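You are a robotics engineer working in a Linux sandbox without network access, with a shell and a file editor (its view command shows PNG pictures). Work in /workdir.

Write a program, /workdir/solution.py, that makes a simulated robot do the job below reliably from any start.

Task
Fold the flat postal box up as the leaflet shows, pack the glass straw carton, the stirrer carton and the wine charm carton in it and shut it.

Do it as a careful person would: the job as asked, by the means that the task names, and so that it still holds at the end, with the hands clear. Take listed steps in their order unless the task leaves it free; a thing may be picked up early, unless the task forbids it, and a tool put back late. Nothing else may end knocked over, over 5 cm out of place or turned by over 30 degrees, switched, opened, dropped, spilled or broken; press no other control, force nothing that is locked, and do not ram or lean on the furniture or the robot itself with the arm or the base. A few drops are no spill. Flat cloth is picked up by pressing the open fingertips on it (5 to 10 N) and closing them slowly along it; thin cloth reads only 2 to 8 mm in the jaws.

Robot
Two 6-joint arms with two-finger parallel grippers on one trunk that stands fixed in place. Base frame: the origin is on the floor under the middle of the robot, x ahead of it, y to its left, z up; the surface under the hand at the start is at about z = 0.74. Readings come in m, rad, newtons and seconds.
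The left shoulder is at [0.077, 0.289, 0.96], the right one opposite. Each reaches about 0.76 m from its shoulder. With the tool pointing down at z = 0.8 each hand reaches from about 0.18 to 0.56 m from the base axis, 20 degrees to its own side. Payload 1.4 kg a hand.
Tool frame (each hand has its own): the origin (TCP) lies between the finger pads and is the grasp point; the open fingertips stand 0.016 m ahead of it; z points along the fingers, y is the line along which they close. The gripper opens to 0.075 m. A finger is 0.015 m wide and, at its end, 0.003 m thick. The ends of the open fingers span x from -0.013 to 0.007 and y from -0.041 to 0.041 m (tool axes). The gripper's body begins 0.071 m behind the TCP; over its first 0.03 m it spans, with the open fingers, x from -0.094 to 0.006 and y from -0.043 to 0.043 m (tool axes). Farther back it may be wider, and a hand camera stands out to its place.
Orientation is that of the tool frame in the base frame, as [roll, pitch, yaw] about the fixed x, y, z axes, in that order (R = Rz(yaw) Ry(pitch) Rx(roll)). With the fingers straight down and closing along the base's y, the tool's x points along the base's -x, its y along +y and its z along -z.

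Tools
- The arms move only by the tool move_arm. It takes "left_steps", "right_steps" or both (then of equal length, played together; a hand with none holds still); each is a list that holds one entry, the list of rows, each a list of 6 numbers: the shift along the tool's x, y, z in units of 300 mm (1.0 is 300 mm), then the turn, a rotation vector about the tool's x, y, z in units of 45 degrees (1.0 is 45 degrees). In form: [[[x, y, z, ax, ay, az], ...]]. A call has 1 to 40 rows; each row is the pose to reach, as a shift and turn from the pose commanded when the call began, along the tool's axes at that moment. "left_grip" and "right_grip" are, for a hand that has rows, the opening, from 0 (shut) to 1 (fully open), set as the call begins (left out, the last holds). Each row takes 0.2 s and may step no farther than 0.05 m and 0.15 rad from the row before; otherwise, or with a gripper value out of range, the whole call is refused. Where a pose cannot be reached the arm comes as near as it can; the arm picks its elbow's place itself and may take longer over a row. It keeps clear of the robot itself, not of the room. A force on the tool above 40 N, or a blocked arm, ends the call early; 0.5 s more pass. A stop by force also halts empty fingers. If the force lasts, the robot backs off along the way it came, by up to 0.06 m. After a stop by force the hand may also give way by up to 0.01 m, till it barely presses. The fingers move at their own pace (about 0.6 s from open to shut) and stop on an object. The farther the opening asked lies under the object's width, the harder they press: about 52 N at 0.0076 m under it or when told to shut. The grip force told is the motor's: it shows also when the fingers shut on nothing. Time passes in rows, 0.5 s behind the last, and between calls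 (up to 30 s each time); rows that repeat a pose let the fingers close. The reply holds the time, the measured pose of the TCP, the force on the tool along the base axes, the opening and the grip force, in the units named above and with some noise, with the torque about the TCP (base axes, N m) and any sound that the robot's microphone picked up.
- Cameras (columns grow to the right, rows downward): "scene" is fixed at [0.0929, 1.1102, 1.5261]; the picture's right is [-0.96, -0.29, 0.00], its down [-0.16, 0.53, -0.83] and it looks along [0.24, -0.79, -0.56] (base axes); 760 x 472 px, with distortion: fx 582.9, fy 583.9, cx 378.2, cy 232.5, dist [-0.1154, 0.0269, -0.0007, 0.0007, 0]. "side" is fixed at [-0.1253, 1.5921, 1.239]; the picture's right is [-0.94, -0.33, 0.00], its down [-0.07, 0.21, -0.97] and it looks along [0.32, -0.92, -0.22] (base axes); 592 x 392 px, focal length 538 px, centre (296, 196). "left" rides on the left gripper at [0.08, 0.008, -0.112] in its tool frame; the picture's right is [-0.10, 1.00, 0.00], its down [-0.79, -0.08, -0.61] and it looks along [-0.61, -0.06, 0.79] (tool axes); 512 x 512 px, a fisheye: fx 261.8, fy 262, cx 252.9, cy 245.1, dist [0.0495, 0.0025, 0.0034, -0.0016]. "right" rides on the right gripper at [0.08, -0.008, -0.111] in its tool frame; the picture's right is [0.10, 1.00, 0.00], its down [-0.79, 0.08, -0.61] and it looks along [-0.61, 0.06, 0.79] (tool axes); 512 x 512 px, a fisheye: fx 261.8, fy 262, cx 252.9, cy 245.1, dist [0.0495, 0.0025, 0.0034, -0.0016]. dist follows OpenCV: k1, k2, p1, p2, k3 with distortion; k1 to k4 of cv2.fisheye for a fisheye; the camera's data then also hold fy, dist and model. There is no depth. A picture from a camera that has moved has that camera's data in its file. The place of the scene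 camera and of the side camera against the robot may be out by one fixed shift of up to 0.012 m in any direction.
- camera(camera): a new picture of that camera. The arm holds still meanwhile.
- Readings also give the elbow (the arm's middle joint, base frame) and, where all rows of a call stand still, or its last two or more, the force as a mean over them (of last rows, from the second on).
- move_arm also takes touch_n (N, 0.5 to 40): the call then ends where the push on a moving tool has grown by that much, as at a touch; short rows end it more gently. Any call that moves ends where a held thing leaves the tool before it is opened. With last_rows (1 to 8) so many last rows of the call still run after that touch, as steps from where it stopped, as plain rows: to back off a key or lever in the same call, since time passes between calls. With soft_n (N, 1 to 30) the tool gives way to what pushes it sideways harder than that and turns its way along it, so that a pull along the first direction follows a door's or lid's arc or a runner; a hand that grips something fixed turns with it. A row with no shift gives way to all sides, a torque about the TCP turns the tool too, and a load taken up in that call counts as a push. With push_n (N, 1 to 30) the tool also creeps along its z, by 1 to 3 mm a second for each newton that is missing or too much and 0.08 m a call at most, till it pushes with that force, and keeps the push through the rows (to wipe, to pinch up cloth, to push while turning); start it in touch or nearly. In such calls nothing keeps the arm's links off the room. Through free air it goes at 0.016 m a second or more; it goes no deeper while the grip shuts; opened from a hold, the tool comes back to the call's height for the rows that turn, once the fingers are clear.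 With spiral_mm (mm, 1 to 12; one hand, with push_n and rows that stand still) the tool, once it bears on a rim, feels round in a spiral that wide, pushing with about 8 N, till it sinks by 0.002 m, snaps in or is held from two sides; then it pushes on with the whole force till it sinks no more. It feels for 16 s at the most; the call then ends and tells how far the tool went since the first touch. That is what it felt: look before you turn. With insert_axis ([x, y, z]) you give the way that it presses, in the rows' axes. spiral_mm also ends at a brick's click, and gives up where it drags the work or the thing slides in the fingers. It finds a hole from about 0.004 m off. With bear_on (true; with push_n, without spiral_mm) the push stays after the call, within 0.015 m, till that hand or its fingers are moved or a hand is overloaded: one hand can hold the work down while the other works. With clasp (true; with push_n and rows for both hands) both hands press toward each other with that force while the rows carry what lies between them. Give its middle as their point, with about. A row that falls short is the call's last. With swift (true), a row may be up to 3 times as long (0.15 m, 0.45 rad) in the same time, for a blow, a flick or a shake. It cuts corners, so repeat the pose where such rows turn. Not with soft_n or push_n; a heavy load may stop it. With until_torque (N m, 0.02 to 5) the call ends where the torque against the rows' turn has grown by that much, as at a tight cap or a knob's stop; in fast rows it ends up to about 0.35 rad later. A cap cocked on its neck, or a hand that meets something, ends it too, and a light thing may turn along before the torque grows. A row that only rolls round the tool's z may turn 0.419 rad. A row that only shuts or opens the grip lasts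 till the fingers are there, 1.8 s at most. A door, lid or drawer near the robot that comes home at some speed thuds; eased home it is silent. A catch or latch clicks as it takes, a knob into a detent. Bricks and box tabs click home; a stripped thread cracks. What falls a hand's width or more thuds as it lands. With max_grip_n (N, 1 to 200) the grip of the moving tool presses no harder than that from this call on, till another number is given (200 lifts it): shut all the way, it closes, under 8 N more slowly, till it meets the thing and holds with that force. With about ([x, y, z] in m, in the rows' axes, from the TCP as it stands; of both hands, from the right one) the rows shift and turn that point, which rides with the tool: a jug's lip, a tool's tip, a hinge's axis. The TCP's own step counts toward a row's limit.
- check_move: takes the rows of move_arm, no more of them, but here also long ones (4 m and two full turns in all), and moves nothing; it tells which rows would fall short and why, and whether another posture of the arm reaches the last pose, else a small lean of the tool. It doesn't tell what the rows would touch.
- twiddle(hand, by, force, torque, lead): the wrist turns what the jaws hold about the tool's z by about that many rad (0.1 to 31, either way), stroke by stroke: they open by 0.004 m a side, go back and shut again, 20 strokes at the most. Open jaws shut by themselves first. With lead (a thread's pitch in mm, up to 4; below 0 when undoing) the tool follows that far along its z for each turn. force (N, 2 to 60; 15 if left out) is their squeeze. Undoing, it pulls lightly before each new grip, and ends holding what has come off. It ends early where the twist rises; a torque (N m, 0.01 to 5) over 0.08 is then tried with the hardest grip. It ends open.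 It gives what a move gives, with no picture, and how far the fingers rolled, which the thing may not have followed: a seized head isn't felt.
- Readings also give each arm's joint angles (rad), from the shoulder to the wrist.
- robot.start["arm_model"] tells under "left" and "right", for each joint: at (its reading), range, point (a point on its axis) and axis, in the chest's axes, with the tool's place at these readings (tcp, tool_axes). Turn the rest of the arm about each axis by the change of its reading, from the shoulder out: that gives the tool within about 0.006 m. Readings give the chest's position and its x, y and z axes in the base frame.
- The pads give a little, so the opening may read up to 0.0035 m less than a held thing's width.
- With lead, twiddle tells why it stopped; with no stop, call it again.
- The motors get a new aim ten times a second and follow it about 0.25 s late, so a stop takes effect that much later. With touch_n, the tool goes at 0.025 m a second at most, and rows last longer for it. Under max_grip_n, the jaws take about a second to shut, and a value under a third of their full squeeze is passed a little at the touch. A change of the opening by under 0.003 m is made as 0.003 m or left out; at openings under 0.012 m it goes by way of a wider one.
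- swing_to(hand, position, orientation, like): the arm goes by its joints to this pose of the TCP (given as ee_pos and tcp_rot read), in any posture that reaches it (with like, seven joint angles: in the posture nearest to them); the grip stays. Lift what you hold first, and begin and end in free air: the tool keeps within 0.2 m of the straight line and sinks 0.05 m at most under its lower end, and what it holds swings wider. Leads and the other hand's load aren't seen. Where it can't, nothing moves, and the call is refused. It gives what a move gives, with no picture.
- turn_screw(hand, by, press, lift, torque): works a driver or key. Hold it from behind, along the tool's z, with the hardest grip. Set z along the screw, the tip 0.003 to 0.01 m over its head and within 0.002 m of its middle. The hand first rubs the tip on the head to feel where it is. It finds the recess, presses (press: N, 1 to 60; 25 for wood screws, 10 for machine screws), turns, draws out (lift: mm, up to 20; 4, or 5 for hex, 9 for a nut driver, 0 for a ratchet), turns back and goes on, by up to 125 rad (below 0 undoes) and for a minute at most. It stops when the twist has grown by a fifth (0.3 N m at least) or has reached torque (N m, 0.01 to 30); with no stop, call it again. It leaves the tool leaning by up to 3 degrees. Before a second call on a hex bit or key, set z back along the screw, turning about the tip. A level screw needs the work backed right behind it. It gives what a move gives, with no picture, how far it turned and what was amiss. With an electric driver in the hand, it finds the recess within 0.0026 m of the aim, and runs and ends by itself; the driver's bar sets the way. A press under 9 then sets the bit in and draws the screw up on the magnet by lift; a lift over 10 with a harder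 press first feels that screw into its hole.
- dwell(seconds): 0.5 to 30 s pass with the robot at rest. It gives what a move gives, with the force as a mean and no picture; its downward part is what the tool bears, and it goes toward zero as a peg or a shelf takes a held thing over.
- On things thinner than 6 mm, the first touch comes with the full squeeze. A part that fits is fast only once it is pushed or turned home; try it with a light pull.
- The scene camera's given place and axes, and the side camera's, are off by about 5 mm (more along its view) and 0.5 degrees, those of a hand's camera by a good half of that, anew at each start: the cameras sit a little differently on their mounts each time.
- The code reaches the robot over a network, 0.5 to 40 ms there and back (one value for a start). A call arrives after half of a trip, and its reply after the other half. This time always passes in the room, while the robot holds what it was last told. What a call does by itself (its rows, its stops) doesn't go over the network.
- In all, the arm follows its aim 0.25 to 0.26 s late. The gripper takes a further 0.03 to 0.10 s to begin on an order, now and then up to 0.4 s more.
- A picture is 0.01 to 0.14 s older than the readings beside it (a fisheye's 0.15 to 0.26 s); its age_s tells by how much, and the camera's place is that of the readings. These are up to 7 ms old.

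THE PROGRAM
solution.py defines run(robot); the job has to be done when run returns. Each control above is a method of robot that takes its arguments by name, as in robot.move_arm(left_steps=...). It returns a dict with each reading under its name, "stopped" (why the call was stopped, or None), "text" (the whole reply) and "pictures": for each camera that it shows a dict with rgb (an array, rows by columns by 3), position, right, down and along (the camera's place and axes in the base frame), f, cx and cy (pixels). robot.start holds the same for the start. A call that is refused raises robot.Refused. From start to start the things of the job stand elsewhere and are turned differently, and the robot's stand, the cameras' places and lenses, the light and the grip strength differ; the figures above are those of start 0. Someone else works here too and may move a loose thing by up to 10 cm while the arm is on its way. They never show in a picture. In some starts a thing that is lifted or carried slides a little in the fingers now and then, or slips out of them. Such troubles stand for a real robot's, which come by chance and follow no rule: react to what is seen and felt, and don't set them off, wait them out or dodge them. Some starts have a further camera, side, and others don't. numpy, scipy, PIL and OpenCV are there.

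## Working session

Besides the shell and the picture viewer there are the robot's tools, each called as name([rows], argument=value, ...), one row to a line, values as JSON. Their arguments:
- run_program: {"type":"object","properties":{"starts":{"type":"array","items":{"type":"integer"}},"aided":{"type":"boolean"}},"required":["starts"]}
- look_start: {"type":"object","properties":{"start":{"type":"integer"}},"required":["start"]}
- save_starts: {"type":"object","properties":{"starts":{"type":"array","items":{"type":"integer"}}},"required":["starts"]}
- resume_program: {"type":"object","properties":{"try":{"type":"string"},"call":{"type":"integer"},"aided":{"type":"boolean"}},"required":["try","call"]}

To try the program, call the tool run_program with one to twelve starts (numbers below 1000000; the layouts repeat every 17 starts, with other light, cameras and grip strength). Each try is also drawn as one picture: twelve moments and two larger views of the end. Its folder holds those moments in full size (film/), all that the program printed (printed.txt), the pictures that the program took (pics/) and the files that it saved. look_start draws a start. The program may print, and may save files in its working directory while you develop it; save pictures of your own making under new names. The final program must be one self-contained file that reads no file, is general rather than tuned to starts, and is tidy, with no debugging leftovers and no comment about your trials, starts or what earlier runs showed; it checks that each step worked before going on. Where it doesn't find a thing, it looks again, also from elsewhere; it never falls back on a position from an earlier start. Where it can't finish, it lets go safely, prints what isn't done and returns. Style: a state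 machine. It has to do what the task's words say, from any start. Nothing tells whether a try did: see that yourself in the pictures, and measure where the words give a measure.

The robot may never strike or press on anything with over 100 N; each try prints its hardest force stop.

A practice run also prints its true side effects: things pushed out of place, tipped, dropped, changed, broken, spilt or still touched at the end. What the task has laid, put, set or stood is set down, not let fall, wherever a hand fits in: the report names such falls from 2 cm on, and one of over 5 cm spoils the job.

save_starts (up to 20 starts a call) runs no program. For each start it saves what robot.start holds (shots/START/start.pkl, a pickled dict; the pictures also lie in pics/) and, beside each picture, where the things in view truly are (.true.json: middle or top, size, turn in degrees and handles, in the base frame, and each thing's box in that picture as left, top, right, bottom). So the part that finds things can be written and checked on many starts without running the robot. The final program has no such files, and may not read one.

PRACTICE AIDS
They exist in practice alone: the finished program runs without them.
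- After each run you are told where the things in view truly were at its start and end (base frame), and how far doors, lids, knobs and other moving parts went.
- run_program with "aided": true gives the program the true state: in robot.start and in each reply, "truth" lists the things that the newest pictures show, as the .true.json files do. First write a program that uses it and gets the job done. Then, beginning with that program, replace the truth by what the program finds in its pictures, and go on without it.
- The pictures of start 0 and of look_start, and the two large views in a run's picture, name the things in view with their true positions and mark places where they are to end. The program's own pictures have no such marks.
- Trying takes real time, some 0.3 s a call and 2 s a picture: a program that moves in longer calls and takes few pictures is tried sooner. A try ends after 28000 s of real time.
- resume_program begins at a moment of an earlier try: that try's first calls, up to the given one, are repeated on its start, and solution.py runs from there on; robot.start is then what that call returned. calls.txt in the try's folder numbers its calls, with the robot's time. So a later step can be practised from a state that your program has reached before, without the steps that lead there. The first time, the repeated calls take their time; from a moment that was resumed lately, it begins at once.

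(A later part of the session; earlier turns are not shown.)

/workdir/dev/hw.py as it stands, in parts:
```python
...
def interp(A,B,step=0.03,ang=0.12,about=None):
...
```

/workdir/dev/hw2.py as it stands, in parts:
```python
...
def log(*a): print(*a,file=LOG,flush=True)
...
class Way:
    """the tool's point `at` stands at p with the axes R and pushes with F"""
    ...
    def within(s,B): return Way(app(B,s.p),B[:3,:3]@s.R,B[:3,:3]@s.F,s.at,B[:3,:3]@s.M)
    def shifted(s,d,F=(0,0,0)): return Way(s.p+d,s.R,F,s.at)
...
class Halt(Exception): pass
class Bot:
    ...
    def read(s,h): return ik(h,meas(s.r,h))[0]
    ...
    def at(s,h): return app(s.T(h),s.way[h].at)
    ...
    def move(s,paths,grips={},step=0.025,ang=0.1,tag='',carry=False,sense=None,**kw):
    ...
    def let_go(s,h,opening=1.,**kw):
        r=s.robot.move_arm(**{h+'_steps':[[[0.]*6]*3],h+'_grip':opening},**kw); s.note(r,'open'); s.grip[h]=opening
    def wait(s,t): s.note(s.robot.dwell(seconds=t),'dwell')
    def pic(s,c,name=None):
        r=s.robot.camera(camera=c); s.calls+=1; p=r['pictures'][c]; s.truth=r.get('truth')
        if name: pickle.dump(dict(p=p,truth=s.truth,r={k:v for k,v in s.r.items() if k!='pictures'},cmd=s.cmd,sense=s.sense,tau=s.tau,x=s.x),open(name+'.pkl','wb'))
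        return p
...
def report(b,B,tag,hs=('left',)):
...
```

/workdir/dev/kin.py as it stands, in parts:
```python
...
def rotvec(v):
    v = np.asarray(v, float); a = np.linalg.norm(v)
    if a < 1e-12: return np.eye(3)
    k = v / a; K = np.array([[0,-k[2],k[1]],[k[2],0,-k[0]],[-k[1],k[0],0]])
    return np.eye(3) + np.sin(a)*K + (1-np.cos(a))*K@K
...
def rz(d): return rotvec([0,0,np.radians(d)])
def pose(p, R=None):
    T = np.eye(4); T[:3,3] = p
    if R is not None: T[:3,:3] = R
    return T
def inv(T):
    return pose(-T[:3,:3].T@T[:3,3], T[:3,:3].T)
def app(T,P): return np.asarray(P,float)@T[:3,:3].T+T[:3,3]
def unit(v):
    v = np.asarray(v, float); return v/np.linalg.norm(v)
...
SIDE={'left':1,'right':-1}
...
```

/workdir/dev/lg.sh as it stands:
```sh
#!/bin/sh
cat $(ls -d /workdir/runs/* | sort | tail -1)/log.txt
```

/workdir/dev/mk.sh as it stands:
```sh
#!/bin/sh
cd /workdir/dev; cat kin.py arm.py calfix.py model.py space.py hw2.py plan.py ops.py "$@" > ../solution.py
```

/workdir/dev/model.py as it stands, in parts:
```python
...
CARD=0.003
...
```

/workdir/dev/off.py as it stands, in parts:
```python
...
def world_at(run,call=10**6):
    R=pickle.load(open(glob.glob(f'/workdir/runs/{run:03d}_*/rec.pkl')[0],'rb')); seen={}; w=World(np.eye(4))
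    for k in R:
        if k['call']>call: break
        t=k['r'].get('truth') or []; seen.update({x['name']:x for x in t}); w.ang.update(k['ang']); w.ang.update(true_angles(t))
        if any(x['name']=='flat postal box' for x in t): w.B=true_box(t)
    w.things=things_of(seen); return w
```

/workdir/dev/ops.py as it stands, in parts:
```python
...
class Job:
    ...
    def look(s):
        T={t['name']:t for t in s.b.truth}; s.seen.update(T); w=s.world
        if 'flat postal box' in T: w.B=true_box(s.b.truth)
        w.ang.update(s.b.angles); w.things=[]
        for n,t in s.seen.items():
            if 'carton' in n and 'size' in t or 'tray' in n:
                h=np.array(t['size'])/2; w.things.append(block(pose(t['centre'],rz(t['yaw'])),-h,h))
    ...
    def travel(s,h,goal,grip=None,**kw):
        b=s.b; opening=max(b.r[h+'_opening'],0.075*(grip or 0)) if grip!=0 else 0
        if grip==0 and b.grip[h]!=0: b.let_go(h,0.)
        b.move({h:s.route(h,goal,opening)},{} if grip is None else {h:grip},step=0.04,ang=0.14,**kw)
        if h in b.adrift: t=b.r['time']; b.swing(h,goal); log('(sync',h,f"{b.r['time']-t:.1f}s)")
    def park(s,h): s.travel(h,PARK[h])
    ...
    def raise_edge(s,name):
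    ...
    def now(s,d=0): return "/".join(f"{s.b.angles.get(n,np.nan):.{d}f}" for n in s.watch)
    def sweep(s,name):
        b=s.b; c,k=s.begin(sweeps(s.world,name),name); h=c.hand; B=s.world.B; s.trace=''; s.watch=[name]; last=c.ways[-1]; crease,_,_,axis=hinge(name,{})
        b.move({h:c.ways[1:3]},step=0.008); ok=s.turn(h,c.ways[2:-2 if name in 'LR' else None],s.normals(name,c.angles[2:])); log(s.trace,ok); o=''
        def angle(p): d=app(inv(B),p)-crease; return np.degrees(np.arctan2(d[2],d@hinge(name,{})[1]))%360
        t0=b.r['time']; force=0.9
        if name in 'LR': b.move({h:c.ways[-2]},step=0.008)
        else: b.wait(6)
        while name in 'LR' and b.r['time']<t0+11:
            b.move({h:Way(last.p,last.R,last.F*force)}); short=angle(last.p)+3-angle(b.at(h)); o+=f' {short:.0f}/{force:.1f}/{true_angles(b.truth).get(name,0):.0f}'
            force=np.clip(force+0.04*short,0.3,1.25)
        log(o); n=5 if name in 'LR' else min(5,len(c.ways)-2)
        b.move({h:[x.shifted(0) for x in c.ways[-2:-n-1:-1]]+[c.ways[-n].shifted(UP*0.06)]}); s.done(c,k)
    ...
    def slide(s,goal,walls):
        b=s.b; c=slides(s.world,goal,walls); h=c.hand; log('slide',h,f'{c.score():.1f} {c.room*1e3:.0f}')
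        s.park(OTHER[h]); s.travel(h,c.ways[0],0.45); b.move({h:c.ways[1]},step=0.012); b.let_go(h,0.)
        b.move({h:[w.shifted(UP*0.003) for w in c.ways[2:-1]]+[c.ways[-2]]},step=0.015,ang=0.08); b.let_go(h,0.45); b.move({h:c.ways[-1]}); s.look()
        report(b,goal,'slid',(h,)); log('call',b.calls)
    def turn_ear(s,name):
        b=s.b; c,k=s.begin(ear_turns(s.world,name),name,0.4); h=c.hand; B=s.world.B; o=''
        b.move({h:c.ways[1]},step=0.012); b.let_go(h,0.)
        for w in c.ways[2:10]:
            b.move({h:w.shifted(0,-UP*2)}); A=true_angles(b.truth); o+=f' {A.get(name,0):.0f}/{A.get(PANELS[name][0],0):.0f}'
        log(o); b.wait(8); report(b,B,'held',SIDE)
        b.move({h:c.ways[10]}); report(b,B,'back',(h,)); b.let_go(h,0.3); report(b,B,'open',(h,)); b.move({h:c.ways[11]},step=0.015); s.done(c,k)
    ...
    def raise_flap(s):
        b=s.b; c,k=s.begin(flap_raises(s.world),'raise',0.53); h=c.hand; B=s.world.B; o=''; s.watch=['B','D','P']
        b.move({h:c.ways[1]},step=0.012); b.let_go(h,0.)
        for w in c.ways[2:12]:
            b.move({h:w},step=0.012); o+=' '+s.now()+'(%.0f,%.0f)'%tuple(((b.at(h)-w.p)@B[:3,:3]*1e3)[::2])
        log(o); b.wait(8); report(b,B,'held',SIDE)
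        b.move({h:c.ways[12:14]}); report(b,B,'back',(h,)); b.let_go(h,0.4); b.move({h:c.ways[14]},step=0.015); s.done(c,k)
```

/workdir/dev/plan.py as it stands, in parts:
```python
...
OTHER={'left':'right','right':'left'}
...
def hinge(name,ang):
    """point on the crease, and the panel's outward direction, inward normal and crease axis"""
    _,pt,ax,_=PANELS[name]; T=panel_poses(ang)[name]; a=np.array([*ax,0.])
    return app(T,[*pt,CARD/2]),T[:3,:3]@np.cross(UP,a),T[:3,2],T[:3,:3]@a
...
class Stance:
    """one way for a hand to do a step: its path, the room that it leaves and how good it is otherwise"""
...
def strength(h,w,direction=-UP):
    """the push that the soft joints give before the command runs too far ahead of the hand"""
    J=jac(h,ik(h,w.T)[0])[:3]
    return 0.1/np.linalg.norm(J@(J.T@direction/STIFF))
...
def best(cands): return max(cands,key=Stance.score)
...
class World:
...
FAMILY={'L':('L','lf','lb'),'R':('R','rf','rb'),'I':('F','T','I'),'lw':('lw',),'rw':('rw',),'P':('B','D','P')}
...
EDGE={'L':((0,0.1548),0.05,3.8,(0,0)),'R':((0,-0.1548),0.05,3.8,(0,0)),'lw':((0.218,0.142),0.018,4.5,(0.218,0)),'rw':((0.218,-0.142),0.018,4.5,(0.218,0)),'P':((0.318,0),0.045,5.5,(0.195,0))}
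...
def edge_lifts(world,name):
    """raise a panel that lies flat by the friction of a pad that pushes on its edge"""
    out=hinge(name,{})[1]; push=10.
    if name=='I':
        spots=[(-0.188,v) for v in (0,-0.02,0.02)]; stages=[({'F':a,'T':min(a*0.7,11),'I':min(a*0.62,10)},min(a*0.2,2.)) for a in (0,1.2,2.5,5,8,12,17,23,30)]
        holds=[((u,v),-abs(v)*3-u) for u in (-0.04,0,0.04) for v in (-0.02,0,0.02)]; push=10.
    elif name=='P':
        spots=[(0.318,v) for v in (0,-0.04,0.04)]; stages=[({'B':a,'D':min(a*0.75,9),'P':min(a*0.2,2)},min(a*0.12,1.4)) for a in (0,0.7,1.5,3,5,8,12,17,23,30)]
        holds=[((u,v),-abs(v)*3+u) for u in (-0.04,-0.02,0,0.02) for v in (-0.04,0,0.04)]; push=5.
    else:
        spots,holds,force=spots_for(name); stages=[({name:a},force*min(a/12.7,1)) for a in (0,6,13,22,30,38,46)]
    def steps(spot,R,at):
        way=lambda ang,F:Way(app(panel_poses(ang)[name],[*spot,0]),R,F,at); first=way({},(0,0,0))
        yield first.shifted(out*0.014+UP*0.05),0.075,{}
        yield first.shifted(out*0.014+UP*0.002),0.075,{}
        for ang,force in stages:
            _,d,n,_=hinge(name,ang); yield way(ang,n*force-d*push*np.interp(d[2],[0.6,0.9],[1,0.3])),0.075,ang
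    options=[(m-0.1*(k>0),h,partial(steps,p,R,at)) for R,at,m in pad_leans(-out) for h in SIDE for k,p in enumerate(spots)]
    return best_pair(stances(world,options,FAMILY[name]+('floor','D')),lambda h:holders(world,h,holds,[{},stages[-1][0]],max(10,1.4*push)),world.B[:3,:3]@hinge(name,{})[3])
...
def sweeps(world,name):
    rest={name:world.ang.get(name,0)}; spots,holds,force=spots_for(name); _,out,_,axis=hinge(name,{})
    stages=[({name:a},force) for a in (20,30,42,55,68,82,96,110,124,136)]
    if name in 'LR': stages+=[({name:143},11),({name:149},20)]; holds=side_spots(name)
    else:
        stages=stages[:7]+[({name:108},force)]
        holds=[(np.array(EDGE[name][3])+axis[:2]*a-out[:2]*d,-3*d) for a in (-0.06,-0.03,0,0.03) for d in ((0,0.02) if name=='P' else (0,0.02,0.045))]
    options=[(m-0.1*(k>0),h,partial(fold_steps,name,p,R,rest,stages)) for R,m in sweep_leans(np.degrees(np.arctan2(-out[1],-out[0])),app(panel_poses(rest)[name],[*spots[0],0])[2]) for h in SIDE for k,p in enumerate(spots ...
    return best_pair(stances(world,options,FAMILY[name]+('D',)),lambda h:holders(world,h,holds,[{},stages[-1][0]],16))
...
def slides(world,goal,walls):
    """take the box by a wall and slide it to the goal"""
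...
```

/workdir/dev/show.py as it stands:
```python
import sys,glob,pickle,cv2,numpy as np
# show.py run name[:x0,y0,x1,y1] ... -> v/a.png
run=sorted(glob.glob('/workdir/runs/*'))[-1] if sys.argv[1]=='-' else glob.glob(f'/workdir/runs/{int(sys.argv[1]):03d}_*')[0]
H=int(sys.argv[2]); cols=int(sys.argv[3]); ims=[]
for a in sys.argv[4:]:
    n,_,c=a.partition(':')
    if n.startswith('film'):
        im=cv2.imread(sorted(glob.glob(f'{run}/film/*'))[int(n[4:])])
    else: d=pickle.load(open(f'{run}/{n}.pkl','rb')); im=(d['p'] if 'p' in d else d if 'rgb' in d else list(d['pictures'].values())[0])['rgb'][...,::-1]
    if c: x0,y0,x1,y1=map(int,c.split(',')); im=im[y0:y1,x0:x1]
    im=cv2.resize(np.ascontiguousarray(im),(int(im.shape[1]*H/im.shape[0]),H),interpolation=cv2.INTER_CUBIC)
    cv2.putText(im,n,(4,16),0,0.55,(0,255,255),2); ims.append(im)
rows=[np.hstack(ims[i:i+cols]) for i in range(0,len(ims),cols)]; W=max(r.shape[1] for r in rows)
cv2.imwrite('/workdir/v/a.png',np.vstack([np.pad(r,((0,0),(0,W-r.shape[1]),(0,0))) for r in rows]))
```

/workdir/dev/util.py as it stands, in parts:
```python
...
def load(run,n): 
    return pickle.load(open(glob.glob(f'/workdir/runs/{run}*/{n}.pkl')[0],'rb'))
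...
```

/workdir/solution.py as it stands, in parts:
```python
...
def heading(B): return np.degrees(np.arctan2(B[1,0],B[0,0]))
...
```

```bash
cd /workdir/runs; for r in 049 050 051 052 053 054 060; do echo "== $r"; grep -v sync ${r}_*/log.txt | cut -c1-330 | head -14; done
```

```text
== 049
lift lw right score 1.0 rooms 22 32 15 F 14 z [ 0.342  -0.0655 -0.9374] hold [ 0.218 -0.02   0.001]
 seat 0.3 1.4 0.3: 0.6=0.3 0.4=0.3 0.4=0.3 0.1=0.4 0.4=0.6 1.1=1.2 2.6=4.1 | 1.1 seat 0.1 1.6 1.1: 1(-3,0;0) 6(-2,-0;2) 13(0,-0;3) 15(-2,-0;3) 20(-2,-1;5) 29(1,-0;6) held 29 | 11
-> T=80 lw=11 P=103 call 361
lw right score 1.6 rooms 26 28 37 F 16 z [ 0.3346 -0.5795 -0.7431] hold [ 0.158 -0.02   0.001]
 13(-2,4;0) 15(-4,3;1) .16(-3,2;5) 17(-9,0;7) .13(50,-10;13) .13(25,-4;-22) .13(23,-3;-25) .13(20,-0;-25) 13(19,10;-25) .13(26,6;-25) .13(21,0;-25) .13(21,0;-25) .13(21,0;-25) 12(14,8;-25) .12(16,8;-25) .12(16,8;-25) .12(16,8;-25) .12(16,8;-25) 12(7,13;-25) .12(7,12;-25) .12(7,13;-25) .12(7,13;-25) .12(8,13;-25) 12(1,20;-25) 12(

-> T=80 lw=12 P=103 call 403
lift rw left score 0.4 rooms 45 4 15 F 12 z [ 0.      0.0698 -0.9976] hold [0.2   0.02  0.001]
 seat -1.2 -0.8 0.2: 0.1=0.1 0.3=0.1 0.1=0.1 0.4=0.2 0.3=0.2 0.8=0.7 0.8=0.9 2.6=3.5 | 1.1 seat -1.0 -0.9 1.0: 2(-2,-1;0) 8(0,-0;1) 14(0,-0;1) 18(-0,-1;1) 22(-1,-1;1) 27(-1,-1;1) held 27 | 10
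-> T=80 lw=12 rw=10 P=103 call 429
rw left score 2.1 rooms 32 26 39 F 16 z [ 0.      0.5299 -0.848 ] hold [0.218 0.045 0.001]
 14(1,4;0) 20(-2,3;-1) 27(-7,3;1) .30(-4,3;6) 44(-5,4;8) .50(0,5;12) 90(14,-3;11) .78(8,-5;1) .73(5,-4;-4) 77(-1,-3;-8) 90(-2,-1;-7) 104(-3,0;-5) 121(-1,1;-3) 134(-0,1;-3) 146(-1,1;-2) 159(0,1;-2) 170(0,1;-2)

-> lw=12 rw=100 P=103 call 455
== 050
lw right score 1.5 rooms 17 28 37 F 16 z [ 0.3346 -0.5795 -0.7431] hold [ 0.158 -0.02   0.001]
 10(-0,6;0.0) 14(-3,5;0.0) 13(29,17;0.3) False

-> T=80 lw=13 rw=100 P=103 call 468
slide left 0.8 27
slid t=898 | l (21 102 82) e(0 -1 -1) F(-1 -0 -0) g34 | box 1 -3 1 1 0 T=80 lw=13
call 475
lift D left score 1.9 rooms 36 20 95 F 10 z [-0.0698 -0.     -0.9976] hold [-0.03   0.     0.001]
 seat -0.3 -0.8 nan/-0.0/102.9: nan/-0/103(0,1;0.0) nan/1/103(-2,1;0.0) nan/2/103(-0,1;0.7) nan/4/103(-2,2;0.7) nan/5/103(-0,2;1.4) nan/6/103(1,2;1.4) nan/8/103(1,2;1.2) nan/10/103(2,2;0.9) nan/10/103(0,2;0.4) nan/12/103(-1,2;0.3) nan/13/103(-1,2;0.5) nan/15/103(0,3;0.7) nan/18/103(1,3;0.6) nan/22/103(1,4;0.5) nan/25/103(0,5;0.3
-> T=80 D=10 P=103 call 503
calls 503
== 051
lw right score 1.5 rooms 17 28 37 F 16 z [ 0.3346 -0.5795 -0.7431] hold [ 0.158 -0.02   0.001]
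 t=865 | r (204 142 8) e(1 6 -0) F(0 -6 -3) g0 | box 0 0 2 -0 0 T=80 lw=10 rw=100 P=103
calls 465
== 052
lift lw right score 0.6 rooms 29 5 7 F 14 z [ 0.1736 -0.0687 -0.9824] hold [ 0.2   -0.02   0.001]
 seat -0.6 1.3 12.4: 13(-0,0;0.0) 25(5,1;0.0) 36(5,3;-0.7) 67(15,12;-1.2) 81(10,25;-3.0) slip 41
-> T=80 lw=41 rw=100 P=103 call 471
lw right score 2.0 rooms 14 39 20 F 16 z [ 0.3346 -0.5795 -0.7431] hold [0.218 0.    0.001]
 41(-1,3;0.0) 56(4,4;0.0) 69(3,4;-0.5) 75(-2,4;-0.9) 81(-2,4;-0.7) 88(-1,5;-0.4) 97(-1,5;-0.2) 104(-1,6;-0.1) 113(-1,6;0.2) 123(-0,7;0.6) 134(-0,7;0.7) 147(1,8;0.8) 163(2,9;0.4) 172(-0,9;-0.0) 172(-2,8;-0.0) True

-> T=80 lw=102 rw=100 P=103 call 495
slide left 0.8 21
slid t=939 | l (22 104 83) e(0 0 -0) F(-0 -0 -1) g34 | box 3 -1 2 1 0 T=80 lw=102 P=103
call 502
lid left score 0.2 rooms 13 5 10 F 12 z [ 0.     -0.1805 -0.9836] hold [-0.03   0.05   0.001]
 0/-0/102/100/78/76(2,2;0.0) 4/3/102/101/78/76(-2,1;0.0) 10/2/102/100/78/76(-3,2;0.3) 15/1/102/100/78/76(-5,2;0.6) 16/2/102/100/78/76(-3,4;1.3) 17/2/102/100/78/77(-4,6;1.7) 18/2/102/99/78/77(-2,11;2.2) 18/3/102/99/78/77(-2,15;2.5) 19/3/102/98/78/78(-1,21;2.7) False
-> T=80 B=5 lw=102 rw=99 P=102 call 522
calls 522
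== 053
lb left score 1.6 rooms 17 26 42 F 8 z [ 0.      0.0087 -1.    ] hold [-0.165 -0.065  0.001]
 80/89 88/89 97/89 103/89 113/89 123/89 133/89 143/89
held t=1011 | l (35 80 48) e(-0 0 1) F(0 -0 -3) g2 | r (-165 -64 0) e(-0 1 -1) F(0 -0 -7) g0 | box -13 9 2 -7 1 T=80 L=89 R=89 lb=143 rb=77 B=5 lw=102 rw=99
-> T=80 L=90 R=89 lb=82 rb=77 B=5 lw=102 P=102 call 543
rb left score 1.2 rooms 10 28 28 F 8 z [ 0.     -0.0087 -1.    ] hold [-0.165 -0.     0.001]
 77/89 88/89 98/89 89/89 97/89 108/89 118/89 128/89
held t=1051 | l (35 -80 46) e(-1 -1 -1) F(0 0 -1) g2 | r (-166 1 2) e(-1 1 1) F(0 -0 -9) g0 | box -34 -33 2 22 1 T=80 L=90 R=90 lb=82 rb=128 B=5 lw=102 rw=99
-> T=80 L=90 R=90 lb=82 rb=68 B=5 rw=99 P=102 call 562
lid left score 0.0 rooms 15 7 23 F 12 z [-0.3494 -0.1355 -0.9271] hold [-0.03   0.     0.001]
 4/1/102/98/82/68(-1,1;0.0) 9/3/102/99/82/68(-2,1;0.0) 10/7/102/98/82/69(-6,1;0.3) 11/9/102/98/82/69(-7,0;1.1) 11/9/102/98/82/69(-6,3;2.2) 11/9/102/98/82/69(-5,6;3.1) 12/9/102/98/82/70(-4,11;3.9) 12/9/102/98/82/70(-7,14;4.0) 12/10/102/98/82/70(-6,19;4.0) False
-> T=80 L=90 R=88 lb=82 rb=73 B=4 D=-2 lw=102 rw=98 P=102 call 582
calls 582
== 054
lb left score 0.7 rooms 9 16 26 F 12 z [ 0.092  -0.4839 -0.8703] hold [ 0.    -0.065  0.001]
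 79/89 90/89 100/89 111/89 122/90 133/90 144/90 156/90
held t=1013 | l (35 83 46) e(2 0 -0) F(-0 -0 -2) g2 | r (2 -66 7) e(2 -1 6) F(1 -0 -13) g0 | box 1 -0 1 0 0 T=80 L=90 R=89 lb=156 rb=77 B=5 lw=102 rw=99
back t=1016 | l (72 58 47) e(1 0 1) F(-0 -0 -1) g2 | box 1 -0 1 0 0 T=80 L=89 R=89 lb=93 rb=77 B=5 lw=102 rw=99
open t=1017 | l (70 58 47) e(-0 1 0) F(-0 0 0) g22 | box 1 -0 1 0 0 T=80 L=89 R=89 lb=93 rb=77 B=5 lw=102 rw=99
-> T=80 L=89 R=89 lb=93 rb=77 B=5 lw=102 P=102 call 543
rb left score -6.6 rooms 6 4 -30 F 12 z [-0.0578 -0.2607 -0.9637] hold [-0.05   0.065  0.001]
 78/89 89/89 100/89 111/89 122/89 133/89 144/89 156/90
held t=1070 | l (42 -87 48) e(1 -1 1) F(-1 -0 -2) g2 | r (-49 66 5) e(1 1 4) F(0 -0 -14) g0 | box -0 -0 1 -1 0 T=80 L=89 R=90 lb=93 rb=156 B=5 rw=99 P=102
back t=1072 | l (71 -67 48) e(-0 -2 1) F(0 0 -0) g2 | box -0 -0 1 -1 0 T=80 L=89 R=90 lb=93 rb=94 B=5 rw=99 P=102
open t=1074 | l (71 -65 46) e(0 0 -0) F(-0 0 1) g22 | box -0 -0 1 -1 0 T=80 L=89 R=90 lb=93 rb=93 B=5 rw=99 P=102
-> T=80 L=89 R=90 lb=93 rb=93 B=5 lw=102 rw=99 call 562
lid left score 0.1 rooms 12 7 12 F 12 z [ 0.081  -0.1495 -0.9854] hold [0.    0.05  0.001]
 3/2/nan/98/93/93(-3,1;0.0) 11/-1/nan/98/93/93(-5,2;0.0) 16/-2/nan/98/93/93(-5,1;0.6) 21/-4/nan/98/93/93(-6,1;1.2) 27/-8/nan/98/93/93(-6,3;2.0) 30/-10/nan/97/93/93(-7,5;2.9) 34/-12/nan/96/93/93(-5,8;3.9) 38/-13/nan/95/93/93(-6,8;4.0) 43/-14/nan/94/93/93(-5,9;4.0) 46/-14/nan/94/93/93(-7,9;4.0) 51/-14/nan/94/93/93(-5,9;4.0) 57/-15
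== 060
slide left 1.0 25
slid t=552 | l (-1 104 87) e(-1 1 -1) F(0 0 1) g34 | box -2 2 2 0 0 T=81 L=89 R=89 lb=79 rb=76
call 280
lb left score 0.2 rooms 10 16 4 F 12 z [ 0.0498 -0.2455 -0.9681] hold [ 0.    -0.065  0.001]
 79/89 90/89 100/89 112/89 123/89 133/90 145/89 156/90
held t=588 | l (42 88 46) e(2 2 -1) F(-1 0 1) g2 | r (1 -61 8) e(1 4 7) F(2 -1 -14) g0 | box 0 -1 1 1 0 T=81 L=90 R=89 lb=156 rb=76
back t=590 | l (72 67 46) e(2 2 -1) F(-0 -0 1) g2 | box 1 -0 1 -0 0 T=81 L=90 R=89 lb=93 rb=76
open t=592 | l (72 67 46) e(1 2 -1) F(-0 0 1) g22 | box 1 -0 1 -0 0 T=81 L=90 R=89 lb=93 rb=76
-> T=81 L=90 lb=93 rb=76 call 303
rb left score 0.2 rooms 6 5 5 F 12 z [ 0.     -0.0087 -1.    ] hold [-0.05   0.065  0.001]
 76/89 87/89 99/89 110/89 121/89 132/89 144/89 147/89
held t=646 | l (42 -82 47) e(2 5 0) F(-2 -2 -1) g2 | r (-52 67 5) e(-2 2 4) F(1 -1 -14) g0 | box -2 0 1 1 0 T=81 L=90 R=89 lb=93 rb=147
back t=649 | l (71 -64 47) e(-0 1 1) F(0 -0 -1) g2 | box -2 0 1 1 0 T=81 L=90 R=89 lb=93 rb=93
open t=650 | l (71 -64 47) e(-0 1 1) F(0 -0 -1) g22 | box -2 0 1 1 0 T=81 L=90 R=89 lb=93 rb=88
```

```bash
cd /workdir/dev; grep -n -A9 "^def sweeps" ../runs/052_start0/solution.py | cut -c1-260; grep -n -A14 "def sweep(s" ../runs/052_start0/solution.py | cut -c1-260; python3 - <<'E'
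from off import *
for r,c in ((49,340),(49,420),(52,470),(60,324),(58,599),(56,600)):
    w=world_at(r,c); print(r,c,w.B[:2,3],heading(w.B))
E
```

```text
434:def sweeps(world,name):
435-    rest={name:world.ang.get(name,0)}; spots,holds,force=spots_for(name); _,out,_,axis=hinge(name,{})
436-    stages=[({name:a},force) for a in (20,30,42,55,68,82,96,110,124,136)]
437-    if name in 'LR': stages+=[({name:143},11),({name:149},20)]; holds=side_spots(name)
438-    else:
439-        stages+=[({name:a},force) for a in (148,160,171)]
440-        holds=[(np.array(EDGE[name][3])+axis[:2]*a-out[:2]*d,-3*d) for a in (-0.06,-0.03,0,0.03) for d in ((0,0.02) if name=='P' else (0,0.02,0.045))]
441-    options=[(m-0.1*(k>0),h,partial(fold_steps,name,p,R,rest,stages)) for R,m in sweep_leans(np.degrees(np.arctan2(-out[1],-out[0])),app(panel_poses(rest)[name],[*spots[0],0])[2]) for h in SIDE for k,p in enumerate(spots)]
442-    return best_pair(stances(world,options,FAMILY[name]+('D',)),lambda h:holders(world,h,holds,[{},stages[-1][0]],16))
443-def lid_raises(world):
673:    def sweep(s,name):
674-        b=s.b; c,k=s.begin(sweeps(s.world,name),name); h=c.hand; B=s.world.B; s.trace=''; s.watch=[name]; last=c.ways[-1]; crease,_,_,axis=hinge(name,{})
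675-        b.move({h:c.ways[1:3]},step=0.008); ok=s.turn(h,c.ways[2:-2 if name in 'LR' else None],s.normals(name,c.angles[2:])); log(s.trace,ok); o=''
676-        def angle(p): d=app(inv(B),p)-crease; return np.degrees(np.arctan2(d[2],d@hinge(name,{})[1]))%360
677-        t0=b.r['time']; force=0.9
678-        if name in 'LR': b.move({h:c.ways[-2]},step=0.008)
679-        else: b.wait(6)
680-        while name in 'LR' and b.r['time']<t0+11:
681-            b.move({h:Way(last.p,last.R,last.F*force)}); short=angle(last.p)+3-angle(b.at(h)); o+=f' {short:.0f}/{force:.1f}/{true_angles(b.truth).get(name,0):.0f}'
682-            force=np.clip(force+0.04*short,0.3,1.25)
683-        log(o); n=5 if name in 'LR' else 7
684-        b.move({h:[x.shifted(0) for x in c.ways[-2:-n-1:-1]]+[c.ways[-n].shifted(UP*0.06)]}); s.lift(k.hand); s.look(); log('->',angles(b.truth),'call',b.calls)
685-    def raise_lid(s):
686-        b=s.b; c,k=s.begin(lid_raises(s.world),'lid',0.4); h=c.hand; s.trace=''; s.watch=['B','D','lw','rw','lb','rb']
687-        b.move({h:c.ways[1]},step=0.012); b.let_go(h,0.); ok=s.turn(h,c.ways[2:-2],s.normals('B',c.angles[2:-2]),0.015,0.8,4); log(s.trace,ok)
49 340 [0.521  0.1414] 159.83807177966443
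49 420 [0.5151 0.1433] 158.63417915360444
52 470 [0.5123 0.1439] 158.30721731329749
60 324 [0.368  0.1992] 71.0
58 599 [0.4294 0.1216] 130.21523822299545
56 600 [0.4214 0.1176] 56.20594750740256
```

```bash
cd /workdir/dev; python3 - <<'E'
s=open('plan.py').read()
s=s.replace("        stages=stages[:7]+[({name:108},force)]\n","        stages+=[({name:a},force) for a in (148,158,166)]\n")
s=s.replace("for a in (0,6,13,22,30,38,46)]","for a in (0,6,13,22,30,38,46,54)]")
open('plan.py','w').write(s)
s=open('ops.py').read()
s=s.replace("w.ang.update(s.b.angles); w.things=[]","w.ang.update(s.b.angles); w.ang.update(getattr(s,'fixed',{})); w.things=[]")
s=s.replace("n=5 if name in 'LR' else min(5,len(c.ways)-2)","n=5 if name in 'LR' else min(7,len(c.ways)-2)")
open('ops.py','w').write(s)
E
cat > e1.py <<'E'
START='0'; RESUME=(67,409); SHOW=('T','lb','rb','B','D','lw','rw','P')
def need(ok):
    if not ok: raise Halt('failed')
def experiment(b):
    j=Job(b); j.look(); w=j.world; w.ang['rf']=90
    j.slide(pose([0.515,0.14,TABLE],rz(159)),'LR'); j.fixed={'D':0,'B':0,'P':0}
    for n in ('lw','rw'):
        j.park('left'); j.park('right'); j.look(); j.raise_edge(n); need(w.ang[n]>14); j.sweep(n); need(w.ang[n]>90)
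    j.fixed={}; j.look()
    j.slide(pose([0.41,0.19,TABLE],rz(85)),'LR')
    if w.ang['D']<9: j.raise_edge('P')
    j.raise_flap(); need(w.ang['B']>30)
E
cat > t14.py <<'E'
from off import *
w=world_at(67,409); w.ang['rf']=90
G=pose([0.515,0.14,TABLE],rz(159)); print(slides(w,G,'LR').room); w=World(G,{**w.ang,'D':0,'P':0},w.things)
for n in ('lw','rw'):
    p,top=edge_lifts(w,n); print(top,p and (p[0].hand,p[0].room,p[1].room,p[1].spare,p[1].force,p[0].merit))
    w.ang[n]=28; p,top=sweeps(w,n); print(top,p and (p[0].hand,p[0].room,p[1].room,p[1].spare,p[1].force,p[0].merit)); w.ang[n]=100
w.ang['D']=11;print(slides(w,pose([0.41,0.19,TABLE],rz(85)),'LR').room)
E
time python3 t14.py; ./mk.sh e1.py
```

```text
0.023393598328949602
0.5319346829858257 ('right', np.float64(0.016000369477219112), np.float64(0.04039269992851463), np.float64(0.004671657515830763), 14.0, -0.26666666666666666)
2.0651020507012534 ('right', np.float64(0.015779738198590777), np.float64(0.03147220102253037), np.float64(0.021234334614940415), 16, np.float64(0.27611514077171434))
0.40691070983142386 ('left', np.float64(0.035287373757076995), np.float64(0.0036214520420174215), np.float64(0.01669335481597151), np.float64(11.975866754113884), -0.1)
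2.175 ('left', np.float64(0.03613682581446298), np.float64(0.023696630034566332), np.float64(0.05127322452128358), 16, 0.4)
0.023393598328949602
real	0m10.621s
user	0m10.652s
sys	0m0.051s
```

resume_program(try="067_start0", call=409, aided=true)

```text
start 0: the program ran to its end; ended at 849 s after 29 calls; force stops 0; side effects: postal box lid is still touched; picture: runs/069_start0/film.png
truly, at the start (base frame, m): flat postal box middle [0.393, 0.166, 0.741], turned -92.0 degrees; glass straw carton middle [0.25, -0.158, 0.753], turned 71.0 degrees; flat postal box inside top [0.395, 0.166, 0.743], turned -92.0 degrees; stirrer carton middle [0.319, -0.185, 0.753], turned 68.0 degrees; wine charm carton middle [0.387, -0.213, 0.754], turned 65.0 degrees; white order tray middle [0.319, -0.185, 0.746], turned 68.0 degrees; flat postal box front wall middle [0.29, 0.169, 0.741], turned to -0.0 degrees (shut 90.0, open 0.0); flat postal box wall top middle [0.26, 0.17, 0.741], turned to -0.0 degrees (shut 90.0, open 0.0); flat postal box right front ear middle [0.287, 0.041, 0.741], turned to -0.0 degrees (shut 90.0, open 0.0); flat postal box inner wall middle [0.231, 0.171, 0.741], turned to 0.0 degrees (shut 90.0, open 0.0); flat postal box right side middle [0.39, 0.038, 0.741], turned to 0.0 degrees (shut 90.0, open 0.0); flat postal box left front ear middle [0.295, 0.297, 0.741], turned to -0.0 degrees (shut 90.0, open 0.0); flat postal box back wall middle [0.497, 0.162, 0.741], turned to -0.0 degrees (shut 90.0, open 0.0); flat postal box left side middle [0.397, 0.294, 0.741], turned to 0.0 degrees (shut 90.0, open 0.0); flat postal box right back ear middle [0.492, 0.035, 0.741], turned to 0.0 degrees (shut 90.0, open 0.0);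 flat postal box left back ear middle [0.5, 0.29, 0.741], turned to 0.0 degrees (shut 90.0, open 0.0)
truly, at the end (base frame, m): flat postal box middle [0.512, 0.139, 0.752], turned 69.0 degrees; glass straw carton middle [0.25, -0.158, 0.753], turned 71.0 degrees; flat postal box inside top [0.51, 0.14, 0.754], turned 69.0 degrees; stirrer carton middle [0.319, -0.185, 0.753], turned 68.0 degrees; wine charm carton middle [0.387, -0.213, 0.754], turned 65.0 degrees; flat postal box left lid wing middle [0.28, 0.102, 0.743], turned to 0.8 degrees (shut 90.0, open 0.0); flat postal box lid middle [0.324, 0.21, 0.743], turned to 7.1 degrees (shut 90.0, open 0.0); flat postal box right lid wing middle [0.363, 0.321, 0.743], turned to 0.3 degrees (shut 90.0, open 0.0); flat postal box lid flap middle [0.237, 0.243, 0.744], turned to 1.0 degrees (shut 90.0, open 0.0); flat postal box back wall middle [0.416, 0.176, 0.744], turned to -2.5 degrees (shut 90.0, open 0.0); flat postal box right back ear middle [0.47, 0.232, 0.774], turned to 95.8 degrees (shut 90.0, open 0.0); flat postal box left back ear middle [0.418, 0.098, 0.774], turned to 92.7 degrees (shut 90.0, open 0.0); flat postal box left side middle [0.475, 0.045, 0.779], turned to 90.2 degrees (shut 90.0, open 0.0); flat postal box right side middle [0.546, 0.235, 0.779], turned to 89.9 degrees (shut 90.0, open 0.0); flat postal box inner wall middle [0.575, 0.115, 0.785], turned to 98.8 degrees (shut 90.0, open 0.0); flat postal box wall top middle [0.577, 0.115, 0.811], turned to 80.3 degrees (shut 90.0, open 0.0)
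truly, parts that move: flat postal box front wall turns from 90 (shut) to 0 (open) degrees: -0 at the start, -0 to 89.6 on the way, 89.6 at the end; flat postal box wall top turns from 90 (shut) to 0 (open) degrees: -0 at the start, -0 to 80.4 on the way, 80.3 at the end; flat postal box right front ear turns from 90 (shut) to 0 (open) degrees: -0 at the start, -0 to -0 on the way, -0 at the end; flat postal box inner wall turns from 90 (shut) to 0 (open) degrees: 0 at the start, 0 to 98.8 on the way, 98.8 at the end; flat postal box right side turns from 90 (shut) to 0 (open) degrees: 0 at the start, 0 to 89.9 on the way, 89.9 at the end; flat postal box left front ear turns from 90 (shut) to 0 (open) degrees: -0 at the start, -0 to -0 on the way, -0 at the end; flat postal box back wall turns from 90 (shut) to 0 (open) degrees: -0 at the start, -2.5 to -0 on the way, -2.5 at the end; flat postal box left side turns from 90 (shut) to 0 (open) degrees: 0 at the start, 0 to 90.3 on the way, 90.2 at the end
```

```bash
cd /workdir/dev; ./lg.sh | grep -v sync | cut -c1-600
```

```text
slide left 0.8 23
slid t=811 | l (22 103 81) e(1 2 -2) F(1 -0 1) g34 | box 2 2 2 0 0 T=80 lb=93 rb=96 B=-1 D=12
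call 418
lift lw right score 0.6 rooms 17 41 5 F 14 z [ 0.1841 -0.0311 -0.9824] hold [ 0.2   -0.02   0.001]
HALT  stopped in row 3 (right hand): the arm was blocked (hand on something outside); the commanded pose is now the measured one
calls 438
```

```bash
cd /workdir/dev; cat > e1.py <<'E'
START='0'; RESUME=(60,324); SHOW=('T','lb','rb','B','D','lw','rw','P')
def need(ok):
    if not ok: raise Halt('failed')
def experiment(b):
    j=Job(b); j.look(); w=j.world; w.ang['rf']=90; j.park('left'); j.park('right')
    j.slide(pose([0.41,0.19,TABLE],rz(85)),'LR'); j.turn_ear('rb')
    j.slide(pose([0.515,0.14,TABLE],rz(159)),'LR')
    for n in ('lw','rw'):
        j.park('left'); j.park('right'); j.look(); j.raise_edge(n); need(w.ang[n]>14); j.sweep(n); need(w.ang[n]>90)
    j.slide(pose([0.41,0.19,TABLE],rz(85)),'LR')
    j.raise_edge('P')
    j.raise_flap(); need(w.ang['B']>30)
E
./mk.sh e1.py
```

```text
(no output)
```

resume_program(try="060_start0", call=324, aided=true)

```text
start 0: the program ran to its end; ended at 787 s after 59 calls; force stops 0; side effects: none; picture: runs/070_start0/film.png
truly, at the start (base frame, m): flat postal box middle [0.393, 0.166, 0.741], turned -92.0 degrees; glass straw carton middle [0.25, -0.158, 0.753], turned 71.0 degrees; flat postal box inside top [0.395, 0.166, 0.743], turned -92.0 degrees; stirrer carton middle [0.319, -0.185, 0.753], turned 68.0 degrees; wine charm carton middle [0.387, -0.213, 0.754], turned 65.0 degrees; white order tray middle [0.319, -0.185, 0.746], turned 68.0 degrees; flat postal box front wall middle [0.29, 0.169, 0.741], turned to -0.0 degrees (shut 90.0, open 0.0); flat postal box wall top middle [0.26, 0.17, 0.741], turned to -0.0 degrees (shut 90.0, open 0.0); flat postal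 box right front ear middle [0.287, 0.041, 0.741], turned to -0.0 degrees (shut 90.0, open 0.0); flat postal box inner wall middle [0.231, 0.171, 0.741], turned to 0.0 degrees (shut 90.0, open 0.0); flat postal box right side middle [0.39, 0.038, 0.741], turned to 0.0 degrees (shut 90.0, open 0.0); flat postal box left front ear middle [0.295, 0.297, 0.741], turned to -0.0 degrees (shut 90.0, open 0.0); flat postal box back wall middle [0.497, 0.162, 0.741], turned to -0.0 degrees (shut 90.0, open 0.0); flat postal box left side middle [0.397, 0.294, 0.741], turned to 0.0 degrees (shut 90.0, open 0.0); flat postal box right back ear middle [0.492, 0.035, 0.741], turned to 0.0 degrees (shut 90.0, open 0.0); flat postal box left back ear middle [0.5, 0.29, 0.741], turned to 0.0 degrees (shut 90.0, open 0.0)
truly, at the end (base frame, m): flat postal box middle [0.513, 0.139, 0.742], turned 69.0 degrees; glass straw carton middle [0.25, -0.158, 0.753], turned 71.0 degrees; flat postal box inside top [0.512, 0.14, 0.743], turned 69.0 degrees; stirrer carton middle [0.319, -0.185, 0.753], turned 68.0 degrees; wine charm carton middle [0.387, -0.213, 0.754], turned 65.0 degrees; flat postal box left lid wing middle [0.28, 0.105, 0.742], turned to 0.6 degrees (shut 90.0, open 0.0); flat postal box lid middle [0.326, 0.213, 0.741], turned to 0.1 degrees (shut 90.0, open 0.0); flat postal box right lid wing middle [0.366, 0.323, 0.742], turned to 0.3 degrees (shut 90.0, open 0.0); flat postal box lid flap middle [0.239, 0.247, 0.742], turned to 0.1 degrees (shut 90.0, open 0.0); flat postal box back wall middle [0.417, 0.177, 0.742], turned to -0.2 degrees (shut 90.0, open 0.0); flat postal box right back ear middle [0.475, 0.232, 0.768], turned to 96.0 degrees (shut 90.0, open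 0.0); flat postal box left back ear middle [0.42, 0.098, 0.768], turned to 92.8 degrees (shut 90.0, open 0.0); flat postal box left side middle [0.476, 0.045, 0.768], turned to 90.5 degrees (shut 90.0, open 0.0); flat postal box right side middle [0.551, 0.234, 0.768], turned to 89.8 degrees (shut 90.0, open 0.0); flat postal box inner wall middle [0.578, 0.114, 0.77], turned to 98.7 degrees (shut 90.0, open 0.0); flat postal box wall top middle [0.582, 0.112, 0.795], turned to 80.4 degrees (shut 90.0, open 0.0)
truly, parts that move: flat postal box front wall turns from 90 (shut) to 0 (open) degrees: -0 at the start, -0 to 90.5 on the way, 89.6 at the end; flat postal box wall top turns from 90 (shut) to 0 (open) degrees: -0 at the start, -0 to 80.6 on the way, 80.4 at the end; flat postal box right front ear turns from 90 (shut) to 0 (open) degrees: -0 at the start, -0 to -0 on the way, -0 at the end; flat postal box inner wall turns from 90 (shut) to 0 (open) degrees: 0 at the start, 0 to 98.7 on the way, 98.7 at the end; flat postal box right side turns from 90 (shut) to 0 (open) degrees: 0 at the start, 0 to 90.2 on the way, 89.8 at the end; flat postal box left front ear turns from 90 (shut) to 0 (open) degrees: -0 at the start, -0 to -0 on the way, -0 at the end; flat postal box back wall turns from 90 (shut) to 0 (open) degrees: -0 at the start, -0.2 to -0 on the way, -0.2 at the end; flat postal box left side turns from 90 (shut) to 0 (open) degrees: 0 at the start, 0 to 90.5 on the way, 90.5 at the end
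```

```bash
cd /workdir/dev; ./lg.sh | grep -v sync | cut -c1-500
```

```text
slide left 1.0 25
slid t=679 | l (-2 104 88) e(-2 2 -0) F(1 -0 -0) g34 | box -1 3 1 0 0 T=81 lb=93 rb=88
call 335
rb left score 1.2 rooms 34 10 11 F 12 z [-0.0104 -0.267  -0.9636] hold [-0.0725  0.06    0.057 ]
 88/89 98/90 108/90 119/90 129/90 139/90 150/90 161/90
held t=716 | l (28 -85 47) e(2 0 -2) F(-1 0 -2) g2 | r (-72 62 59) e(0 2 2) F(0 -1 -13) g0 | box 0 0 1 0 0 T=81 lb=93 rb=161
back t=719 | l (67 -53 48) e(-1 -2 -0) F(0 -0 -0) g2 | box 0 0 1 0 0 T=81 lb=93 rb=97
open t=720 | l (67 -51 47) e(-0 0 -1) F(0 0 1) g22 | box 0 0 1 0 0 T=81 lb=93 rb=96
-> T=80 lb=93 rb=96 call 356
slide left 0.8 23
slid t=750 | l (21 101 82) e(-0 -1 -1) F(-0 0 0) g34 | box 2 2 2 0 0 T=80 lb=93 rb=96
call 363
lift lw right score 0.6 rooms 17 42 5 F 14 z [ 0.1841 -0.0311 -0.9824] hold [ 0.2   -0.02   0.001]
HALT  stopped in row 3 (right hand): the arm was blocked (hand on something outside); the commanded pose is now the measured one
calls 383
```

```bash
cd /workdir/dev; python3 - <<'E'
from off import *
R=pickle.load(open('/workdir/runs/070_start0/rec.pkl','rb')); w=world_at(70)
for k in R[-12:]:
    r=k['r']; print(k['call'],k['tag'],[ (app(inv(w.B),r[h+'_ee_pos'])*1e3).round() for h in SIDE],(app(inv(w.B),k['cmd']['right'][:3,3])*1e3).round(),r['right_contact_force'],r['left_contact_force'])
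print(R[-1]['r']['text'][:300]); print(R[-1]['r']['right_joint angles'],R[-1]['r']['left_joint angles'])
E
python3 show.py - 470 1 film11
```

```text
372  [array([202., -29.,  14.]), array([208., 103.,  23.])] [205.  48.  24.] [-9.0, -17.8, 5.4] [2.6, 4.5, 16.7]
373  [array([202., -29.,  14.]), array([208., 104.,  24.])] [205.  52.  43.] [-3.4, -8.8, 0.6] [2.5, 5.2, 17.3]
374  [array([202., -29.,  14.]), array([208., 104.,  25.])] [205.  51.  46.] [5.1, 1.2, -2.0] [2.7, 5.4, 16.9]
375  [array([202., -29.,  14.]), array([208., 104.,  25.])] [206.  51.  50.] [3.3, -0.1, -1.9] [2.4, 5.7, 16.9]
376  [array([202., -29.,  14.]), array([208., 104.,  25.])] [206.  50.  53.] [1.5, -2.5, -2.1] [3.0, 5.0, 17.2]
377  [array([202., -29.,  14.]), array([208., 104.,  25.])] [207.  50.  56.] [0.0, -2.6, -2.3] [2.6, 5.9, 17.0]
378  [array([202., -29.,  14.]), array([208., 104.,  26.])] [208.  49.  60.] [-2.8, -8.0, -1.7] [3.0, 5.0, 16.9]
379  [array([202., -29.,  14.]), array([208., 104.,  27.])] [208.  49.  63.] [-0.7, -6.5, -3.1] [2.5, 4.5, 15.8]
380  [array([202., -29.,  14.]), array([208., 103.,  28.])] [209.  48.  66.] [-3.5, -10.3, -4.1] [2.8, 4.7, 15.9]
381  [array([202., -29.,  14.]), array([207., 120.,  24.])] [203. 118.  31.] [4.6, 5.9, -2.0] [2.2, 5.2, 16.0]
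382  [array([202., -29.,  14.]), array([209., 103.,  23.])] [202.  33.  28.] [-9.8, -18.1, 7.6] [2.7, 4.6, 17.1]
383  [array([202., -26.,  19.]), array([208., 113.,  24.])] [208.  32.  58.] [0.6, 0.0, 0.5] [-0.2, 0.5, 1.4]
time: 787.3
left_ee_pos: [0.3347, 0.2376, 0.7595]
left_tcp_rot: [-2.491, 0.037, 2.915]
left_contact_force: [-0.2, 0.5, 1.4]
left_torque: [-0.09, 0.08, 0.04]
left_opening: 0.0
left_grasp_force: 39.6
left_joint angles: [-0.08, 0.705, 0.0, 1.991, 0.637, 0.944, -0.382]
left_elbow: [0.2499, 0.3149, 1.161
[0.942, 1.119, 0.0, 1.021, 1.072, 1.412, 1.119] [-0.08, 0.705, 0.0, 1.991, 0.637, 0.944, -0.382]
```

View /workdir/v/a.png

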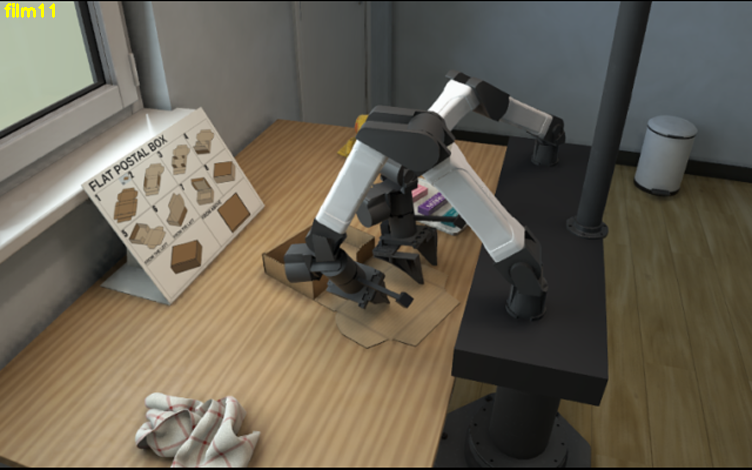

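```bash
cd /workdir/dev; cat >> plan.py <<'E'
WIDTH={'L':0.0533,'R':0.0533,'lw':0.045,'rw':0.045,'P':0.045}
def jaw_way(name,along,flip,side,a,angle,roll=None,N=0.,f=0.,opening=None):
    """the inner fingertip stands `a` inside of the crease, the outer one at the free edge"""
    c,o,_,axis=hinge(name,{}); e=np.array([*EDGE[name][0],0.]); c=c+axis*((e-c)@axis+along); L=WIDTH[name]; t=np.radians(angle)
    inner=c*[1,1,0]-o*a+UP*CARD; outer=c+(o*np.cos(t)+UP*np.sin(t))*L-UP*0.0012; d=outer-inner; n=UP*np.cos(t)-o*np.sin(t)
    y=unit(d) if roll is None else o*np.cos(np.radians(roll))+UP*np.sin(np.radians(roll)); w=np.linalg.norm(d) if opening is None else opening
    z=np.cross(y,axis); z=rotvec(y*np.radians(side))@(z if z[2]<0 else -z); R=np.column_stack([np.cross(y*flip,z),y*flip,z])
    x=0.001 if side==0 else min((-0.005,0.007),key=lambda x:R[2,0]*x)
    return Way(inner,R,n*f-UP*N,np.array([x,-flip*w/2,0.015]),np.cross(d,n*f)),w
def jaw_lifts(world,name):
    def steps(along,flip,side):
        a=0.069-WIDTH[name]; first,_=jaw_way(name,along,flip,side,a,0,opening=0.075)
        yield first.shifted(UP*0.05),0.075,{}
        for t in (0,20,45,70): yield (*jaw_way(name,along,flip,side,a,t),{name:t})
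    out=[]
    for h,along,flip,side in product(SIDE,(0,),(1,-1),(0,-12,12,-25,25)):
        c=Stance(world,h,steps(along,flip,side),-abs(side)/100,FAMILY[name]+('floor','D')); c.key=along,flip,side
        if c.room>0: c.force=min(strength(h,c.ways[1]),25); c.merit+=c.force/10; out.append(c)
    return best(out)
E
cat >> ops.py <<'E'
    def jaw_lift(s,name,G=10,N=20):
        b=s.b; c=jaw_lifts(s.world,name); h=c.hand; B=s.world.B; L=WIDTH[name]; N=min(N,c.force); s.watch=[name]; o=B[:3,:3]@hinge(name,{})[1]
        log('jaw',name,h,c.key,f'{c.room*1e3:.0f} N {c.force:.0f}'); s.park(OTHER[h]); s.travel(h,c.ways[0],1)
        way=lambda *a,**k:jaw_way(name,*c.key,*a,**k)[0].within(B); a=0.069-L; first=way(a,0,opening=0.075)
        b.move({h:[first.shifted(UP*0.012),first.shifted(UP*0.005),first.shifted(UP*0.001),way(a,0,N=2,f=-1,opening=0.075),way(a,0,N=N,f=-2,opening=0.075)]})
        def state():
            T=b.T(h); y=T[:3,1]*c.key[1]; w=b.r[h+'_opening']; p=app(T,[b.way[h].at[0],-c.key[1]*w/2,0.015])-first.p
            return f' [{s.now()} w{w*1e3:.1f} r{np.degrees(np.arcsin(y[2])):.1f} p{p@o*1e3:.1f},{p[2]*1e3:.1f} G{b.r[h+"_grasp_force"]:.0f}]'
        t=state(); b.let_go(h,0.,max_grip_n=G); t+=state(); b.wait(0.5); t+=state(); a=b.r[h+'_opening']-L
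        if a>0.005:
            for th in (0,3,6,9,13,17,22,28,35,43,52):
                b.move({h:way(a,th,N=N,f=min(th/13,1)*3.8*np.interp(th,[15,45],[1,0]))}); t+=f' {th}:'+state()
                if b.r[h+'_opening']<0.03: break
        log(t); b.pic('scene','a'); b.wait(3); log(state())
        w=b.way[h]; b.move({h:w.shifted(0)}); b.let_go(h,0.6,max_grip_n=200); b.move({h:w.shifted(-w.R[:,2]*0.07)}); s.look(); report(b,B,'free',()); log('call',b.calls)
E
cat > e1.py <<'E'
START='0'; RESUME=(70,363); SHOW=('T','lb','rb','B','D','lw','rw','P')
def need(ok):
    if not ok: raise Halt('failed')
def experiment(b):
    j=Job(b); j.look(); w=j.world; w.ang['rf']=90; j.park('left'); j.park('right')
    j.jaw_lift('rw',10,20); j.jaw_lift('lw',7,20)
E
cat > t14.py <<'E'
from off import *
w=world_at(70,363); w.ang['rf']=90
for n in ('rw','lw','P'):
    c=jaw_lifts(w,n); print(c.hand,c.key,c.room,c.force)
E
python3 t14.py; ./mk.sh e1.py
```

```text
left (0, 1, 0) 0.042930486964470084 25
left (0, -1, -12) 0.02385518894665476 25
left (0, 1, 0) 0.0235721205312093 25
```

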